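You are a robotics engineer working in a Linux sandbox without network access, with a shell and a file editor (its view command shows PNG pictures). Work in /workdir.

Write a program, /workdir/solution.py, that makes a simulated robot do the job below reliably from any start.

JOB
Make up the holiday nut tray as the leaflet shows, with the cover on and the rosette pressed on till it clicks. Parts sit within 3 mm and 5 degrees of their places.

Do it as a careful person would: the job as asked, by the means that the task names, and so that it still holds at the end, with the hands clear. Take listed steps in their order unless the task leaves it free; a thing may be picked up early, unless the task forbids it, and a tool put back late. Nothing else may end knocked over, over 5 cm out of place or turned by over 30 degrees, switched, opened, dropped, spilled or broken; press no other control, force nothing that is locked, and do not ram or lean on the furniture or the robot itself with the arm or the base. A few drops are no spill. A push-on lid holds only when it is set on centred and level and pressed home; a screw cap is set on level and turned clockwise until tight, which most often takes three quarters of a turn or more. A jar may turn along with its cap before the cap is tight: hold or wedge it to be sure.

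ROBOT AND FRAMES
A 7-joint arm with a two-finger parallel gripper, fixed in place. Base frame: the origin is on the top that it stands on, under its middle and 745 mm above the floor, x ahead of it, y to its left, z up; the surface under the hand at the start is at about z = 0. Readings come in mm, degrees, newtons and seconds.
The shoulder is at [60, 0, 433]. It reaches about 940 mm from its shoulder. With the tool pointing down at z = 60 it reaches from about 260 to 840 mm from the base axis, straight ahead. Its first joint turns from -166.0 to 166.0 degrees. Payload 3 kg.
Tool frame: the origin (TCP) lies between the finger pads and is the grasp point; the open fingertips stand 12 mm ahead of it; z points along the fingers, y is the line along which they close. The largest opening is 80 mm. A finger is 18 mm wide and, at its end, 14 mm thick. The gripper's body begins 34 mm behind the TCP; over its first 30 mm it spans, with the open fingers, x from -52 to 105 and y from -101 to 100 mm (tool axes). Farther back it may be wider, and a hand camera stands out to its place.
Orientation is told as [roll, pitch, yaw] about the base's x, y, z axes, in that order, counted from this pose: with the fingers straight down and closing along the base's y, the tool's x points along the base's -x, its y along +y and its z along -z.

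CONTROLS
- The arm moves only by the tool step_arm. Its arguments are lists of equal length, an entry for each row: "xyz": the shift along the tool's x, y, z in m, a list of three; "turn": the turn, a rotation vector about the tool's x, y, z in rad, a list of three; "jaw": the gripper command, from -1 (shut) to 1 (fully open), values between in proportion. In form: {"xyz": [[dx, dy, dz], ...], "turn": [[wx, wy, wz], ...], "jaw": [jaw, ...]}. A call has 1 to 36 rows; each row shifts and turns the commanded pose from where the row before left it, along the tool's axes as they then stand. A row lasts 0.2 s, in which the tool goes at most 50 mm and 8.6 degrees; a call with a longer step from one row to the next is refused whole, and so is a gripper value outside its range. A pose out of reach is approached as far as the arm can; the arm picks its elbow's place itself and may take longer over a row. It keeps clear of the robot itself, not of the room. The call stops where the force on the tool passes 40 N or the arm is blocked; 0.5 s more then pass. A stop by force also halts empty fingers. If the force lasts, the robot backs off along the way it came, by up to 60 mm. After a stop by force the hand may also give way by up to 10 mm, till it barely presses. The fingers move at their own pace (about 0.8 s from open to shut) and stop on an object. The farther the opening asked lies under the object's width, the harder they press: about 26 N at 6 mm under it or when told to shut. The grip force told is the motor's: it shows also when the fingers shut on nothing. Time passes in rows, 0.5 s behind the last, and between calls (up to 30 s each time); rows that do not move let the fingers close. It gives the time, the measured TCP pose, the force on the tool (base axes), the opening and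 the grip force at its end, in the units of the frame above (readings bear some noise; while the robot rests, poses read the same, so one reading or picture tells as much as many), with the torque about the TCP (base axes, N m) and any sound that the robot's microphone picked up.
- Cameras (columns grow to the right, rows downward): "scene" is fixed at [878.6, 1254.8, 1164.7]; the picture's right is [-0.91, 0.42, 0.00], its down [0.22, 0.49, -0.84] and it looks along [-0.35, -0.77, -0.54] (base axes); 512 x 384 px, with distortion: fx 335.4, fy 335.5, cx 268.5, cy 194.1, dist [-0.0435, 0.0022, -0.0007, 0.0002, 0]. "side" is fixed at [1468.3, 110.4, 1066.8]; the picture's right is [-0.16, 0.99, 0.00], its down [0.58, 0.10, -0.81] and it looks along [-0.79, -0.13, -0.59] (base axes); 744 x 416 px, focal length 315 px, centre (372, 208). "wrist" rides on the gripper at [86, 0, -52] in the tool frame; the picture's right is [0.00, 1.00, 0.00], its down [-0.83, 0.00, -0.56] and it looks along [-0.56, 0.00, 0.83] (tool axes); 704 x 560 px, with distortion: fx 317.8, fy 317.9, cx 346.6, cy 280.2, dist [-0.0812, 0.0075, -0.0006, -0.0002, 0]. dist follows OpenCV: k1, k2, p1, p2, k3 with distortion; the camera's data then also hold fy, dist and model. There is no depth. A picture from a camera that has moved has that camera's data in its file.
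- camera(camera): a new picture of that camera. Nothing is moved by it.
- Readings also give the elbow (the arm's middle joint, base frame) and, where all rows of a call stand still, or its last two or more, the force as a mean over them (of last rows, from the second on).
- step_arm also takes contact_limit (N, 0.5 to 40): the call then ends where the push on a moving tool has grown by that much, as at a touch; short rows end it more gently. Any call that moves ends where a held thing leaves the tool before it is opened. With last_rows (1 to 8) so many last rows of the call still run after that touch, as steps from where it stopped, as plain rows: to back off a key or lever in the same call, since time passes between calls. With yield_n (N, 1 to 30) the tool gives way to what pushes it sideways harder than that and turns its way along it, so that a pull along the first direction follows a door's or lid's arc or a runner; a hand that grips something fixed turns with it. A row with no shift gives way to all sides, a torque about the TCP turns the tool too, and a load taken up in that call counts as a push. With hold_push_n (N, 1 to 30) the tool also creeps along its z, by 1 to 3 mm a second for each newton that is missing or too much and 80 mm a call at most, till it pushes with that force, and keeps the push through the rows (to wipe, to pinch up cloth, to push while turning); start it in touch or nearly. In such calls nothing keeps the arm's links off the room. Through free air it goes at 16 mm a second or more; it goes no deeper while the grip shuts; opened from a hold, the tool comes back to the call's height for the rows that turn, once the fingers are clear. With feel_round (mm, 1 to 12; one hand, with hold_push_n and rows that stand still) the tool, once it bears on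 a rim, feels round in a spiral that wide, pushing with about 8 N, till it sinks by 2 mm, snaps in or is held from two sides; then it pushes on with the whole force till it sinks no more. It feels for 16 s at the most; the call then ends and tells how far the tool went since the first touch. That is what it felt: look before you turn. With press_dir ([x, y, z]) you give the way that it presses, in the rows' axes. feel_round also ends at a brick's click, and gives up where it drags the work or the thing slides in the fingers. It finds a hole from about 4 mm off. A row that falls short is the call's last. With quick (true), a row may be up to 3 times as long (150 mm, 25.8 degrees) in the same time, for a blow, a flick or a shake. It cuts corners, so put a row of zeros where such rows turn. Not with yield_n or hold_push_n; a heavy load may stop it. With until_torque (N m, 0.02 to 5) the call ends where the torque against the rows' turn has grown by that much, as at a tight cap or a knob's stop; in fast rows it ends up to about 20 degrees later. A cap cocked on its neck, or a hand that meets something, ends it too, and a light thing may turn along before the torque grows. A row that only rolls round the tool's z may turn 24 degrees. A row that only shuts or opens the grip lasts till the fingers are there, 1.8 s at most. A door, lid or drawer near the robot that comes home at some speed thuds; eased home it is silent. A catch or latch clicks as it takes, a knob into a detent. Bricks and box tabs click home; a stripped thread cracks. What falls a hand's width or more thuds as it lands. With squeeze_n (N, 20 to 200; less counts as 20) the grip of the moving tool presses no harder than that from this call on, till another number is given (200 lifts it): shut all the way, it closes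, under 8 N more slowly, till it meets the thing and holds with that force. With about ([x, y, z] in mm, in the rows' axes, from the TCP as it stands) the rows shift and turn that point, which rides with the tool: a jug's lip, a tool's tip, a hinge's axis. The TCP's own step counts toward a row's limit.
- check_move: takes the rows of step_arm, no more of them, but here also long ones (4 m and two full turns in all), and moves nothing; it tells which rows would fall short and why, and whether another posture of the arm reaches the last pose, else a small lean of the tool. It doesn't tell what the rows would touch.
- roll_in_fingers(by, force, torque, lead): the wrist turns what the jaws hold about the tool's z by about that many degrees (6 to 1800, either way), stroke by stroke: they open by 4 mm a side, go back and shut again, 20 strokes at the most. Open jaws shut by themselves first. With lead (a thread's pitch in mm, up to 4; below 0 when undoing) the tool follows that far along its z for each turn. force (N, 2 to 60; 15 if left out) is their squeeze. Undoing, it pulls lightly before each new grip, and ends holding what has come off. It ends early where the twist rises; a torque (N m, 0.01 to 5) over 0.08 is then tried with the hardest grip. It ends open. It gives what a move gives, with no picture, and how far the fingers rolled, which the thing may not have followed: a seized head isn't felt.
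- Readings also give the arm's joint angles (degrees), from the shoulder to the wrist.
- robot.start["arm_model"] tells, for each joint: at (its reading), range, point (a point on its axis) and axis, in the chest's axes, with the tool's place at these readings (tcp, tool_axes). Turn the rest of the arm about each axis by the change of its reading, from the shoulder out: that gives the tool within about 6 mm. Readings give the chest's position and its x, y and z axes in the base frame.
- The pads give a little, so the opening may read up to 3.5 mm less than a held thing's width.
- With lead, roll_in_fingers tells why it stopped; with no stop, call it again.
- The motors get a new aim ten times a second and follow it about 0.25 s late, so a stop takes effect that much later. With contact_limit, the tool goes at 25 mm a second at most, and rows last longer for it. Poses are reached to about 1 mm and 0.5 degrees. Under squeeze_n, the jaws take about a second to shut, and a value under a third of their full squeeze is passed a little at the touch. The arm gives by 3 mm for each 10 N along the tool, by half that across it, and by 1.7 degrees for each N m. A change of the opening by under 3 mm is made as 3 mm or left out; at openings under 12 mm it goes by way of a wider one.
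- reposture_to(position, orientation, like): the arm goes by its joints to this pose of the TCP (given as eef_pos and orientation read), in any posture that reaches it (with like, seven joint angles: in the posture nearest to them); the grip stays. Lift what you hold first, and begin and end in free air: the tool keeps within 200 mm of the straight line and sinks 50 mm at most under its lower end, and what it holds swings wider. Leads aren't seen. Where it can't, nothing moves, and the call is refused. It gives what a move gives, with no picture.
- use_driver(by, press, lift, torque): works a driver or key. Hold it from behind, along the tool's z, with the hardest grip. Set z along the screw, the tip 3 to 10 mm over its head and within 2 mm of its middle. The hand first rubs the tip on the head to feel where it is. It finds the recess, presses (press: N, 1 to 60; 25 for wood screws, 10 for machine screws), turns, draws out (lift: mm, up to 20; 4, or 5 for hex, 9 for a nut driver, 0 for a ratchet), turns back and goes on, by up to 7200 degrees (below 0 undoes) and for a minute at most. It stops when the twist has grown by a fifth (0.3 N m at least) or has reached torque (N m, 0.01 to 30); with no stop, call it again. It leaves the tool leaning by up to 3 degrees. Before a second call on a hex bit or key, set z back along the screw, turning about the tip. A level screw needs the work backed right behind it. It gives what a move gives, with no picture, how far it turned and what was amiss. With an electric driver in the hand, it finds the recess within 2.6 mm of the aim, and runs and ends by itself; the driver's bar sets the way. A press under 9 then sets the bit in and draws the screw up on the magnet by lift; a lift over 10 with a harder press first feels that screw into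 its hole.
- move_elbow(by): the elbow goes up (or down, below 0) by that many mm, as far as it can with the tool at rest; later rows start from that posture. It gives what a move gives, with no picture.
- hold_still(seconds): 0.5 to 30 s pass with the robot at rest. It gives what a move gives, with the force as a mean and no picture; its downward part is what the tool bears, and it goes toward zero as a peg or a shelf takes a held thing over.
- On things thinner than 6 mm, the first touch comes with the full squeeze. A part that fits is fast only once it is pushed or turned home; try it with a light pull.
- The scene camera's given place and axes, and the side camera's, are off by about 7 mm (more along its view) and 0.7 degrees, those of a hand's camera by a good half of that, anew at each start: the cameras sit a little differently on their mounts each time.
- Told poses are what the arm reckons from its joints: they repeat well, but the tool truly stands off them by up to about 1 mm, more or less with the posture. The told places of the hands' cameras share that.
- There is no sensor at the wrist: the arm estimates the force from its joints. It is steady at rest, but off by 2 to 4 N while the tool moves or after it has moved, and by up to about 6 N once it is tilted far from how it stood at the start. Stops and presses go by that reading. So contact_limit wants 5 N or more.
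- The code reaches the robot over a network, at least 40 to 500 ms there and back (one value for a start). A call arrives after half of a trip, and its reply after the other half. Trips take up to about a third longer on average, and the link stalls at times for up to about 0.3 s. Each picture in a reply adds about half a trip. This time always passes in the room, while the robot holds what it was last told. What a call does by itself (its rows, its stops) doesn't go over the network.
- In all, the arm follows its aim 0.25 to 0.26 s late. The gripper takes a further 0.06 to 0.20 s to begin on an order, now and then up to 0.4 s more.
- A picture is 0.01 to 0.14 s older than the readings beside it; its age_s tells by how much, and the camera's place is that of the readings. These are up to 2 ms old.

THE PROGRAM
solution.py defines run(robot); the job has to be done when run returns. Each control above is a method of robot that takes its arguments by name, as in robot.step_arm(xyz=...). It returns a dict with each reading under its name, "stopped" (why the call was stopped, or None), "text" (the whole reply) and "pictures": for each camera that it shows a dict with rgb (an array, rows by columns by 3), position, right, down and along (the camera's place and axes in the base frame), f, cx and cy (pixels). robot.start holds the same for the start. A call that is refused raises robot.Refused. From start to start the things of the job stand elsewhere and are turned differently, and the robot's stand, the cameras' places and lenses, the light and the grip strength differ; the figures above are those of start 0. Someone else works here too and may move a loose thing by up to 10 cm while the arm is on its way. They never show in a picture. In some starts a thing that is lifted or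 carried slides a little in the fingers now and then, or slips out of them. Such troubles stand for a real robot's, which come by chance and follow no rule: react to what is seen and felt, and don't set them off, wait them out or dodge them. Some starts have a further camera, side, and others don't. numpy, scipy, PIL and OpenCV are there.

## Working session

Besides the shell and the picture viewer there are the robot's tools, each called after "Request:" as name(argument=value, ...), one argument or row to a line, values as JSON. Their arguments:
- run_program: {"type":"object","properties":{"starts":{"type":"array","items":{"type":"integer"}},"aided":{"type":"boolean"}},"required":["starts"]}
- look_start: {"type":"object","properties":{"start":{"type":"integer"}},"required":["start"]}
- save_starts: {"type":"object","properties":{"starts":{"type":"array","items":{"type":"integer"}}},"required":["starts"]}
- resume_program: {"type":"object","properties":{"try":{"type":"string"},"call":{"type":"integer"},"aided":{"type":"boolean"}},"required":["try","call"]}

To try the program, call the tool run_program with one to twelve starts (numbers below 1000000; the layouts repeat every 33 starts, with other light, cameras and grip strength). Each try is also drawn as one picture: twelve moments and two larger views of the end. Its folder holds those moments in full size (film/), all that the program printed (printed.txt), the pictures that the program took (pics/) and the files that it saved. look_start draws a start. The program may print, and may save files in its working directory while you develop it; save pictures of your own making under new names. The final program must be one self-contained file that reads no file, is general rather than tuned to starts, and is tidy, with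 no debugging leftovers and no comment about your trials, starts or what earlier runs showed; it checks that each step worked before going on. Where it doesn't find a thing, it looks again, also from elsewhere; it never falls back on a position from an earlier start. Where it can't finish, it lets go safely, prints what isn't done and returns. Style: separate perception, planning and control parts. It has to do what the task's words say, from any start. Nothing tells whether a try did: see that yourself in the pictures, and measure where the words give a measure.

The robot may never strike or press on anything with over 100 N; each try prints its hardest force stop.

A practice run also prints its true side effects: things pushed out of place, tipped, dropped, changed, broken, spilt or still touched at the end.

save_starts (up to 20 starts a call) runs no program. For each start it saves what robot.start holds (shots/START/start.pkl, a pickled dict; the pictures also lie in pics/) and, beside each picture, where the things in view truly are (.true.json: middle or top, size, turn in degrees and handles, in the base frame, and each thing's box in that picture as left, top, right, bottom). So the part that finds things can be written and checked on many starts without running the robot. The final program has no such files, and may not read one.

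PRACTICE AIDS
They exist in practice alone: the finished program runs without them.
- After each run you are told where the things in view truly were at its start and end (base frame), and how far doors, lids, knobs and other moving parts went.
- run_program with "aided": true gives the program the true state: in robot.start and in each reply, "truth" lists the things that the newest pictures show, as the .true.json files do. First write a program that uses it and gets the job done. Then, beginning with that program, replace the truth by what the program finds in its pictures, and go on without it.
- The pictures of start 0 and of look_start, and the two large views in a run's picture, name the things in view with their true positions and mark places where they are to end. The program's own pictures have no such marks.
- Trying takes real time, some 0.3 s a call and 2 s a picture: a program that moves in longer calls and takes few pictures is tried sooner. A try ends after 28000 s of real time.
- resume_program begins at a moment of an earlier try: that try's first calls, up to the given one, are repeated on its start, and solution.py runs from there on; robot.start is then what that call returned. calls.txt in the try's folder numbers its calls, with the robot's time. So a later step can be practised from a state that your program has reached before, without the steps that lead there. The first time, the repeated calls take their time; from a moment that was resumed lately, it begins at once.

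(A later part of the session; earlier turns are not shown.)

```bash
cd /workdir; ls; cat mk; wc -l src/*.py
```

```text
dev
ev
lay.py
mk
pics
runs
shots
solution.py
src
start0
sum
#!/bin/bash
cd /workdir; if [ "$1" = final ]; then python3 dev/build.py; else python3 dev/build.py src/*.py dev/hooks.py; fi | sed 's/.*\] //'; python3 -c "import solution"; python3 -m pyflakes solution.py 2>/dev/null | head
   309 src/00_head.py
   322 src/10_vision.py
   371 src/20_detect.py
   207 src/25_eyes.py
   506 src/30_planning.py
   100 src/40_control.py
   595 src/50_job.py
  2410 total
```

```bash
cd /workdir; cat src/50_job.py
```

```text
# =============================================================================
# The job
# =============================================================================

ATTEMPTS = 14
CUP_TOLERANCE = 2.5                 # how far a cup may look to be off the middle of its cell
IN_ITS_CELL = 9.0                   # and how far when it still stands in the cell
SEAT_TOLERANCE = 5.0                # the other parts' seats guide them, so they are home or far off
SNAP_FORCE, LEVELLING_FORCE = 29.0, 18.0
SAFE_TIPS = 60.0                    # fingertips above this height pass over the small parts


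class Setback(Exception):
    """Something did not work, and is to be tried again."""


class Job:
    """Carries out the leaflet's steps and checks each of them."""

    def __init__(self, robot):
        self.arm, self.scene = Arm(robot), Scene()
        self.camera = Camera(robot.start["pictures"]["wrist"], self.arm.pose)
        self.eyes = Eyes(self.camera, self.scene)
        self.steps = leaflet_steps()
        self.fitted = {}                # the number of a step: the part that is in its seat
        self.held = self.hold = None    # the part in the hand, and its pose in the tool frame
        self.came_by = []               # the poses by which it was lifted
        self.taken = None               # the part that was taken for the present step
        self.dropped = False            # whether that one has yet to be looked for
        self.clicked = False            # whether the part that was seated last has clicked
        self.failed_grips = []

    # ---- moving ------------------------------------------------------------

    def move(self, poses, **options):
        """Follows the poses. False if the arm stopped short."""
        arrived = self.arm.follow(poses, **options)
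        self.check_grip()
        return arrived

    def check_grip(self):
        """Notes where the held part is now; a setback if it is no longer in the fingers."""
        part = self.held
        if part is not None:
            part.pose = self.arm.pose @ self.hold
            if self.arm.gap < handling_of(part).least or "left" in str(self.arm.state["stopped"]):
                self.held, self.dropped = None, True
                part.pose = levelled(part.pose, BOARD_TOP)
                raise Setback(f"the {part} slipped out of the fingers")

    def straight(self, goal, step=30.0, **options):
        return self.move(paced([self.arm.aim, goal], step), **options)

    def travel(self, goal):
        """Goes to a pose by a way that touches nothing. False if there is none."""
        obstacles, step = Obstacles(self.scene, [self.held]), 45 if self.held is None else 28
        found = ways(self.arm.aim, goal, obstacles, self.arm.opening, self.held, self.hold)
        for poses in itertools.islice(found, 3):
            if not self.arm.reaches(thinned(poses, 30)):
                continue
            if self.move(paced(poses, step) + [goal]):
                return True
            stopped = self.arm.state["stopped"]
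            if not stopped:
                return length(self.arm.pose[:3, 3] - goal[:3, 3]) < 10
            reached = np.argmin([length(motion_of(inverse(self.arm.aim) @ pose)) for pose in poses])
            went_back = self.move(paced([self.arm.aim, *poses[max(0, reached - 1)::-1]], step))
            if "blocked" not in stopped or not went_back:
                raise Setback(f"the arm was stopped: {stopped}")
        return False

    def rise(self):
        """Takes the hand, and what it holds, straight up out from among the parts."""
        if self.held is not None:
            goal = raised(self.held, self.arm.aim, self.hold, CARRY_BOTTOM + 25)
        else:
            goal = shift(z=max(0.0, 130 - self.arm.aim[2, 3])) @ self.arm.aim
        if not self.straight(goal, 15):
            self.straight(goal, 15)

    def unwind(self, allowed=90):
        """Turns the arm upright if it has wound itself up by more than this. True if it did."""
        if self.held is not None or self.arm.twist < allowed:
            return False
        self.rise()
        found = unwinding_ways(self.arm.linkage, self.arm.posture, Obstacles(self.scene), self.arm.opening)
        for lifted, upright in itertools.islice(found, 4):
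            if self.arm.take_posture(lifted):
                return self.arm.take_posture(upright)
        return False

    # ---- looking -----------------------------------------------------------

    def look(self):
        return View(self.camera, self.arm.picture(), self.arm.gap)

    def look_at(self, target, swivel, distance=290.0, pitch=12.0):
        """A list with a view of the target from this side, or none if that is out of reach."""
        obstacles = Obstacles(self.scene, [self.held])
        for pose in view_poses(target, swivel, self.camera.mount, distance, pitch):
            if obstacles.way_clearance([pose], self.arm.opening, self.held, self.hold) > 15 \
                    and self.travel(pose):
                return [self.look()]
        return self.look_at(target, swivel, distance, pitch) if self.unwind(45) else []

    def survey(self, further=0):
        poses = survey_poses(further)
        self.unwind()
        self.straight(shift(z=max(0.0, poses[0][2, 3] - self.arm.aim[2, 3])) @ self.arm.aim, 45)
        return [self.look() for pose in poses if self.travel(pose)]

    def get_bearings(self):
        """Finds the tray, the leaflet, the camera's true seat and then all the parts."""
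        for further in range(3):
            views = self.survey(further)
            if self.scene.tray is None:
                views += self.study_tray([(view, view.clear()) for view in views])
            if self.scene.tray is not None and self.take_stock(views):
                return
        if self.scene.tray is None:
            raise Setback("the tray was not found")

    def take_stock(self, views):
        """Adds the parts in these views, with a closer look at unclear ones. True if all are found."""
        for spot in self.eyes.take_stock(views)[:3]:
            if self.scene.missing():
                self.eyes.take_stock(self.look_at(spot, 180, 230) + self.look_at(spot, 110, 230))
        return not self.scene.missing()

    def study_tray(self, sights):
        """Finds the tray and calibrates the camera on it. Gives the views taken for that."""
        self.scene.leaflet = find_leaflet(sights) or self.scene.leaflet
        pose = find_tray(sights, WORK_AREA)
        if pose is None:
            return []
        tray = Part("tray", "", facing_leaflet(pose, self.scene.leaflet))
        self.scene.parts.append(tray)
        close = [view for swivel in (185, 100, 15, -70) for view in self.look_at(tray.middle, swivel)]
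        wide = [view for view, _ in showing(sights, tray.middle, 60)]
        if calibrate(self.camera, close, wide, tray):
            self.scene.tray = tray
            balance_white(self.camera, close, tray)
            for view in close + [view for view, _ in sights]:
                view.colours.clear()
            sights = [(view, view.clear()) for view, _ in sights]
            self.scene.leaflet = find_leaflet(sights) or self.scene.leaflet
        else:
            self.scene.parts.remove(tray)
        return close

    def locate(self, part, view):
        """Makes sure where a part is. True if this view told that, False if it took a search."""
        if self.eyes.track(part, [view]) or self.eyes.recognise(part, [view], area_round(part.middle, 200)):
            return True
        print(f"The {part} is not where it was; looking for it.")
        self.search(part)
        return False

    def search(self, part):
        """Looks for a part round its last place from several sides, then all over the table."""
        spot, views = part.middle, []
        for swivels in ((180, 90, 0), (-70, 135)):
            views += [view for swivel in swivels for view in self.look_at(spot, swivel, 290)]
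            if self.eyes.recognise(part, views, area_round(spot, 200)):
                return
        if self.held is not None or not self.eyes.recognise(part, self.survey(1), WORK_AREA):
            raise Setback(f"the {part} was not found")

    def fell_into_seat(self, step):
        """Looks for the part that was dropped. True if it has come to stand at its seat."""
        self.search(self.taken)
        self.dropped = False
        return not self.taken.has_fallen and length((self.taken.pose - self.seat(step))[:3, 3]) < IN_ITS_CELL

    # ---- taking a part -----------------------------------------------------

    def seat(self, step):
        """Where the step's part belongs. The rosette goes on the cover's peg as that stands."""
        if step.kind == "rosette":
            return self.scene.all("cover", "")[0].pose @ shift(z=KNOB_TOP)
        return self.scene.tray.pose @ step.seat

    def first_reachable(self, plans):
        """The cheapest of the plans that the arm can follow, or None."""
        if not plans:
            return None
        costs = sum((doubts(plans, tool) for tool in self.failed_grips), np.array([p.cost for p in plans]))
        for _ in range(25):
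            plan = plans[costs.argmin()]
            if costs.min() == np.inf:
                break
            if self.arm.reaches(rehearsal(self.arm.aim, plan)):
                return plan
            costs += doubts(plans, plan.tool)
        return None

    def direct_plan(self, step, parts):
        return self.first_reachable([plan for part in parts if not part.has_fallen for plan in pick_plans(
            self.scene, part, self.seat(step), self.arm.aim, self.camera.mount)])

    def plan(self, step, parts, aside=False):
        """The best way that the arm can follow to bring one of these parts to its seat.

        Where there is none, or if asked for, it is a way to stand one of them on a free spot first.
        """
        plan = None
        if not aside and not all(part.has_fallen for part in parts):
            plan = self.direct_plan(step, parts) or self.unwind(30) and self.direct_plan(step, parts)
        plan = plan or self.first_reachable(
            [plan for part in parts for plan in aside_plans(self.scene, part, self.arm.aim)])
        if plan is None:
            self.failed_grips = []
            if length((parts[0].middle - self.scene.tray.middle)[:2]) > TRAY_SLAB[0]:
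                self.taken = None       # its twin may go first, which leaves more room
            if not self.unwind(30) and not self.make_room(60):
                self.search(parts[0])
            raise Setback(f"no way was found to take the {name(step)}")
        return plan

    def approach(self, step):
        """Brings the hand in front of a part for this step and gives the plan to take it."""
        parts = [part for part in self.scene.all(step.kind, step.variety)
                 if not part.placed and self.taken in (None, part)]
        if not parts:
            self.take_stock(self.survey(1))
            raise Setback(f"no {name(step)} was at hand")
        self.unwind()
        plan, standoff = self.plan(step, parts), shift(z=-HANDLING[step.kind].standoff)
        for _ in range(4):
            self.arm.opening = plan.opening
            if not self.travel(plan.tool @ standoff):
                self.failed_grips.append(plan.tool)
                break
            view = self.look()
            in_view = self.locate(plan.part, view)
            if in_view:
                self.eyes.check_neighbours(plan.part, view)
            plan = self.plan(step, [plan.part], plan.aside and in_view)
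            change = inverse(self.arm.aim) @ plan.tool @ standoff
            if in_view and length(change[:3, 3]) < 30 and length(turn_vector(change)) < 25:
                return plan
        raise Setback(f"the hand did not get to the {plan.part}")

    def reach_in(self, plan):
        """Feels the way to the plan's grip. Gives by how much the fingers were stopped short of it."""
        self.arm.opening = plan.opening
        near = plan.tool @ shift(z=-np.clip(SAFE_TIPS + FINGERTIP - plan.tool[2, 3], 26, 55))
        lined_up = plan.tool @ shift(z=-0.8 * HANDLING[plan.part.kind].standoff)
        close = plan.tool @ shift(z=-10)
        last_step = 1.2 if tips_height(plan.tool, plan.opening) < BOARD_TOP + 3 else 3
        self.move(paced([self.arm.aim, lined_up, near], 25))
        if self.move(paced([self.arm.aim, close], 3) + paced([close, plan.tool], last_step), contact_limit=7):
            return 0.0
        short = length(self.arm.pose[:3, 3] - plan.tool[:3, 3])
        if short > (7 if plan.part.kind == "rosette" and not plan.aside else 3):
            self.failed_grips.append(plan.tool)
            self.straight(near, 15)
            raise Setback(f"the fingers met something on the way to the {plan.part}")
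        self.straight(shift(z=0.7) @ self.arm.aim)
        return short

    def touch_down(self, depth):
        """Goes on along the fingers by this much, or till they are just clear of what they meet."""
        if not self.straight(self.arm.aim @ shift(z=depth), 1, contact_limit=6):
            self.straight(self.arm.aim @ shift(z=-0.5))

    def grip(self, plan):
        """Shuts the fingers on the plan's part and gives its pose in the tool frame."""
        handling, hold = handling_of(plan.part), inverse(plan.grip)
        hold[[0, 2], 3] += (inverse(self.arm.pose) @ plan.tool)[[0, 2], 3]
        self.arm.set_opening(0, squeeze_n=handling.squeeze)
        if not handling.least < self.arm.gap < handling.release - 6:
            self.failed_grips.append(plan.tool)
            self.arm.set_opening(plan.opening)
            raise Setback(f"the fingers did not close on the {plan.part}")
        return hold

    def pick(self, step):
        """Takes a part for this step and lifts it. True if this grip is fit to seat it with."""
        plan = self.approach(step)
        part, short = plan.part, self.reach_in(plan)
        if part.kind == "divider" and plan.aside:
            self.touch_down(PINCH_DEPTH)
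        self.hold = self.grip(plan)
        if self.taken is None and part.kind != "rosette" and tilt(part.pose) < 3 and part.pose[2, 3] < 11:
            self.scene.free_spots.append(part.pose[:3, 3])
        self.held = self.taken = part
        way = lifting_way(part, self.arm.aim, self.hold, self.arm.gap, Obstacles(self.scene, [part]))
        self.came_by = [pose @ self.hold for pose in [self.arm.aim, *way]]
        for pose in way:
            if not self.straight(pose, 12):
                raise Setback(f"the {part} did not come up freely")
        return not plan.aside and short < 3

    def stand_aside(self):
        """Lets the held part go on a free spot, from where it is taken again."""
        part = self.held
        if part.kind == "divider" and part.has_fallen:
            return self.stand_up()
        options = landings(landing_poses(self.scene, part), part, self.arm.pose) if part.is_round else []
        for _, release in options[:4]:
            if self.travel(shift(z=55) @ release) and self.arm.reaches([release]):
                break
        else:
            return self.put_back()
        if self.straight(shift(z=10) @ release, 3, contact_limit=7):
            self.straight(shift(z=-2) @ release, 1.5, contact_limit=6)
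        self.release(HANDLING[part.kind].openings[0])
        self.dropped = tilt(part.pose) > 25
        if not self.dropped:
            part.pose = levelled(part.pose, part_points(part)[:, 2].min())
        self.straight(self.arm.aim @ shift(z=-RETREAT), 12)
        self.rise()

    def stand_up(self):
        """Leans the divider that is held by its edges on a rack, and pushes it upright there."""
        divider, opening = self.held, handling_of(self.held).release
        for _, release, closing, standing in leaning_poses(self.scene, divider, self.hold):
            if self.travel(shift(z=55) @ release) and self.arm.reaches([release, closing]):
                break
        else:
            return self.put_back()
        if self.straight(shift(z=8) @ release, 3, contact_limit=7):
            self.straight(shift(z=-2) @ release, 1, contact_limit=5)
        self.release(opening)
        self.dropped = True
        self.straight(shift(z=4) @ closing, 2, contact_limit=7)
        self.touch_down(8)
        self.arm.set_opening(0, squeeze_n=HANDLING["divider"].squeeze)
        if HANDLING["divider"].least < self.arm.gap < 2 * DIVIDER_THICKNESS:
            divider.pose, self.dropped = standing, False
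        self.arm.set_opening(HANDLING["divider"].release if self.arm.gap < 10 else opening)
        self.straight(self.arm.aim @ shift(z=-RETREAT), 8)
        self.rise()

    # ---- putting it in its seat --------------------------------------------

    def hover(self, step):
        """Brings the held part over its seat and gives the pose that it is to have there."""
        part = self.held
        base = self.scene.all("cover", "")[0] if step.kind == "rosette" else self.scene.tray
        measured = False
        for _ in range(5):
            options = placings(part, inverse(self.hold), self.seat(step), Obstacles(self.scene, [part]))
            options.sort(key=lambda o: o[0] + 3 * swing(self.arm.aim, o[1] @ inverse(self.hold)))
            for _, target in options[:8]:
                over = target @ shift(z=HOVER[step.kind]) @ inverse(self.hold)
                change = inverse(self.arm.aim) @ over
                if measured and length(change[:3, 3]) < 12 and length(turn_vector(change)) < 12:
                    return target
                if self.travel(over):
                    break
            else:
                break
            view = self.look()
            self.measure_hold(view)
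            if part.kind == "cover" and not self.eyes.track(base, [view]):
                self.put_back()
                self.locate(base, self.look())
                raise Setback("the tray had moved")
            measured = self.locate(base, view)
        raise Setback(f"the {part} could not be brought over its place")

    def measure_hold(self, view):
        part = self.held
        fit = self.eyes.in_hand(part, view)
        if fit.quality < 0.7 * GOOD_FIT[part.kind]:
            print(f"The {part} does not show clearly in the fingers.")
        else:
            part.pose, self.hold = fit.pose, inverse(self.arm.pose) @ fit.pose

    def place(self, step, attempt):
        """Puts the held part into its seat and lets go."""
        part, snaps = self.held, self.arm.snaps
        target = self.hover(step)
        first, *middle, last = [target @ pose @ inverse(self.hold) for pose in entry_way(part, attempt)]
        self.straight(first, 12, contact_limit=8)
        self.arm.trim(first)
        if step.kind == "rosette":
            self.straight(middle[0], 1.5, contact_limit=6)
            if self.arm.snaps == snaps:
                self.arm.press(SNAP_FORCE, feel_round=5)
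                self.check_grip()
        elif step.kind == "divider":
            if self.find_slots(*middle):
                self.straight(last, 1.3, contact_limit=9)
        elif self.straight(middle[0], 3, contact_limit=7):
            self.straight(last, 1.3, contact_limit=7)
        self.clicked = self.arm.snaps > snaps
        if (inverse(target) @ part.pose)[2, 3] > 4 and not self.clicked:
            if step.kind == "divider":
                self.square_up()
            raise Setback(f"the {part} caught on the way into its place")
        self.release(HANDLING[step.kind].release)
        part.pose = target
        self.straight(self.arm.aim @ shift(z=-RETREAT), 12)

    def find_slots(self, dipped, slid, level, lowered):
        """Feels a divider's ends into their slots, one after the other. False if it was stopped."""
        if not self.move(wiggled(self.arm.aim, dipped, 0.33, 0.67), contact_limit=10):
            slid = shift(z=(self.arm.aim - dipped)[2, 3]) @ slid
        self.straight(slid, 2)
        return self.move(wiggled(slid, level, 0.02, 0.5) + paced([level, lowered], 3), contact_limit=12)

    def square_up(self):
        """Presses the held divider on the top of a wall of the tray, which levels it in the fingers."""
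        self.rise()
        for rest in levelling_poses(self.scene, self.held, self.hold, self.arm.aim):
            if self.travel(shift(z=30) @ rest):
                self.straight(shift(z=-5) @ rest, 1.5, contact_limit=7)
                self.arm.press(LEVELLING_FORCE)
                if -4 < (self.arm.pose - rest)[2, 3] < 14:      # it may have slid down in the fingers
                    self.hold = inverse(self.arm.pose) @ levelled(self.arm.pose @ self.hold, TRAY_TOP)
                return

    def press_home(self, rosette):
        """Presses on the top of a rosette that sits on its peg, unless it has clicked."""
        if self.clicked:
            return
        top, snaps = moved(rosette.pose, (ROSETTE_HEIGHT + FINGERTIP) * UP), self.arm.snaps
        touch = tool_pose(top, tool_angles(self.arm.aim)[0])
        self.arm.opening = 0
        if self.travel(shift(z=25) @ touch):
            self.straight(shift(z=-4) @ touch, 1.5, contact_limit=6)
            self.arm.press(SNAP_FORCE)
            self.rise()
        if self.arm.snaps == snaps:
            raise Setback("the rosette is on its peg but has not clicked")

    def release(self, opening):
        self.held = None
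        self.arm.set_opening(opening)

    def put_back(self):
        """Sets the held part down where it was taken from."""
        part, hold = self.held, self.hold
        way = [pose @ inverse(hold) for pose in reversed(self.came_by)]
        if self.travel(way[0]):
            self.move(paced([self.arm.aim, *way[1:], shift(z=-3) @ way[-1]], 3), contact_limit=7)
            part.pose = self.came_by[0]
        else:
            self.straight(shift(z=-part_points(part)[:, 2].min()) @ self.arm.aim, 3, contact_limit=7)
        self.release(handling_of(part).release)
        self.rise()

    def inspect(self, part, step):
        """Looks how far a part that was let go is off its seat; at a divider from the side."""
        swivel = polar(self.arm.aim)[3]
        if part.kind == "divider":
            swivels = [swivel + side * angle for angle in (75, 105, 50)
                       for side in ((1, -1) if swivel < 60 else (-1, 1))]
        else:
            swivels = [swivel, swivel + (50 if swivel < 60 else -50), 150, 30]
        distance, pitch = 160 if part.is_round else 230, -4 if part.kind == "divider" else 8
        first, error = [], np.inf
        for other in swivels:
            views = self.look_at(part.middle, other, distance, pitch)
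            if views and self.locate(self.scene.tray, views[0]):
                both = views + first if error < np.inf else views
                error = self.eyes.seat_error(part, self.seat(step), both)
                if first or error < (IN_ITS_CELL if part.kind == "cup" else SEAT_TOLERANCE):
                    break
                first = views
        return error

    def nudge(self, cup, step):
        """Slides a cup that stands in its cell to the middle of it. False if there is no way to."""
        self.unwind()
        plan = self.direct_plan(step, [cup])
        if plan is None:
            return False
        self.arm.opening = plan.opening
        if not self.travel(plan.tool @ shift(z=-RETREAT)):
            return False
        self.reach_in(plan)
        hold = self.grip(plan)
        goal = shift(*(self.seat(step) - self.arm.pose @ hold)[:2, 3], 0.4) @ self.arm.pose
        self.straight(goal, 1.5)
        self.arm.trim(goal)
        cup.pose = levelled(self.arm.pose @ hold, TRAY_FLOOR)
        self.release(HANDLING["cup"].release)
        self.straight(self.arm.aim @ shift(z=-RETREAT), 12)
        return True

    def settle(self, part, step):
        """Whether a part that was let go is in its seat. A cup that is a little off is put right."""
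        error = self.inspect(part, step)
        if part.kind != "cup":
            return error < SEAT_TOLERANCE
        for wanted in (1.6, 1.9, 2.2):
            if wanted < error < IN_ITS_CELL and self.nudge(part, step):
                error = self.inspect(part, step)
        return error < CUP_TOLERANCE

    # ---- the whole job -----------------------------------------------------

    def make_room(self, farthest):
        """Draws the tray away from the robot's base, if it stands too close. True if it did."""
        tray = self.scene.tray
        for touch, pull in itertools.islice(towing_plans(self.scene, farthest), 6):
            self.unwind()
            start, end = shift(*(-8 * unit(pull))) @ touch, shift(*pull) @ touch
            self.arm.opening = TOWING_OPENING
            if self.travel(start @ shift(z=-80)) and self.arm.reaches([start, end]):
                before = tray.middle
                if not self.locate(tray, self.look()) or length(tray.middle - before) > 4:
                    return self.make_room(farthest)
                if self.straight(start @ shift(z=-20), 8, contact_limit=7) \
                        and self.straight(start, 2.5, contact_limit=7):
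                    self.straight(end, 1.5)
                    self.scene.move(tray, shift(*(self.arm.pose - touch)[:2, 3]) @ tray.pose)
                    self.straight(shift(*(-5 * unit(pull))) @ self.arm.aim, 5)
                self.rise()
                self.locate(tray, self.look())
                return True
        return False

    def recover(self, setback):
        print(f"Setback: {setback}.")
        with contextlib.suppress(Setback):
            self.rise()

    def persist(self, action, *arguments):
        """Does something, and does it again after a setback, three times at the most."""
        for _ in range(2):
            try:
                return action(*arguments)
            except Setback as setback:
                self.recover(setback)
        return action(*arguments)

    def carry_out(self, number, in_tray=None):
        """Does a step of the leaflet. A part that is in the tray already is checked first."""
        step, tries, last_try = self.steps[number], 0, 1
        self.taken, self.failed_grips = in_tray, []
        for _ in range(ATTEMPTS):
            try:
                if self.dropped and self.fell_into_seat(step):
                    in_tray = self.taken
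                if in_tray is None:
                    if self.held is None:
                        last_try = tries + (HANDLING[step.kind].tries if self.pick(step) else 0)
                    if tries == last_try:
                        self.stand_aside()
                        continue
                    tries += 1
                    self.place(step, tries - 1)
                part, in_tray = self.taken, None
                part.placed = False
                if self.settle(part, step):
                    part.placed, self.fitted[number] = True, part
                    return
                print(f"The {part} does not sit right.")
            except Setback as setback:
                self.recover(setback)
        raise Setback(f"the {name(step)} could not be put in its place")

    def shifted_cups(self):
        """Looks over the filled tray and gives the steps whose cups seem to have shifted."""
        tray = self.scene.tray
        views = self.look_at(tray.middle, 150, 220, 20) + self.look_at(tray.middle, 60, 220, 20)
        if not (views and self.locate(tray, views[-1])):
            return []
        return [number for number, part in self.fitted.items() if part.kind == "cup"
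                and self.eyes.seat_error(part, self.seat(self.steps[number]), views) > CUP_TOLERANCE - 0.3]

    def do_all(self):
        self.persist(self.get_bearings)
        self.persist(self.make_room, 40)
        for number, step in enumerate(self.steps):
            for shifted in self.persist(self.shifted_cups) if step.kind == "cover" else []:
                self.carry_out(shifted, self.fitted.pop(shifted))
            self.carry_out(number)
        rosette = self.fitted.pop(number)
        self.persist(self.press_home, rosette)
        self.fitted[number] = rosette

    def withdraw(self):
        """Puts back what is still held and takes the hand clear."""
        with contextlib.suppress(Setback):
            if self.held is not None:
                self.put_back()
        self.release(self.arm.opening or FULL_OPENING)
        self.straight(shift(z=max(0.0, 220 - self.arm.aim[2, 3])) @ self.arm.aim)


def run(robot):
    job = Job(robot)
    try:
        job.do_all()
    except (Setback, robot.Refused) as setback:
        print(f"Stopping: {setback}.")
    job.withdraw()
    left = [name(step) for number, step in enumerate(job.steps) if number not in job.fitted]
    print("Not done: " + ", ".join(left) + "." if left else "The tray is made up.")
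```

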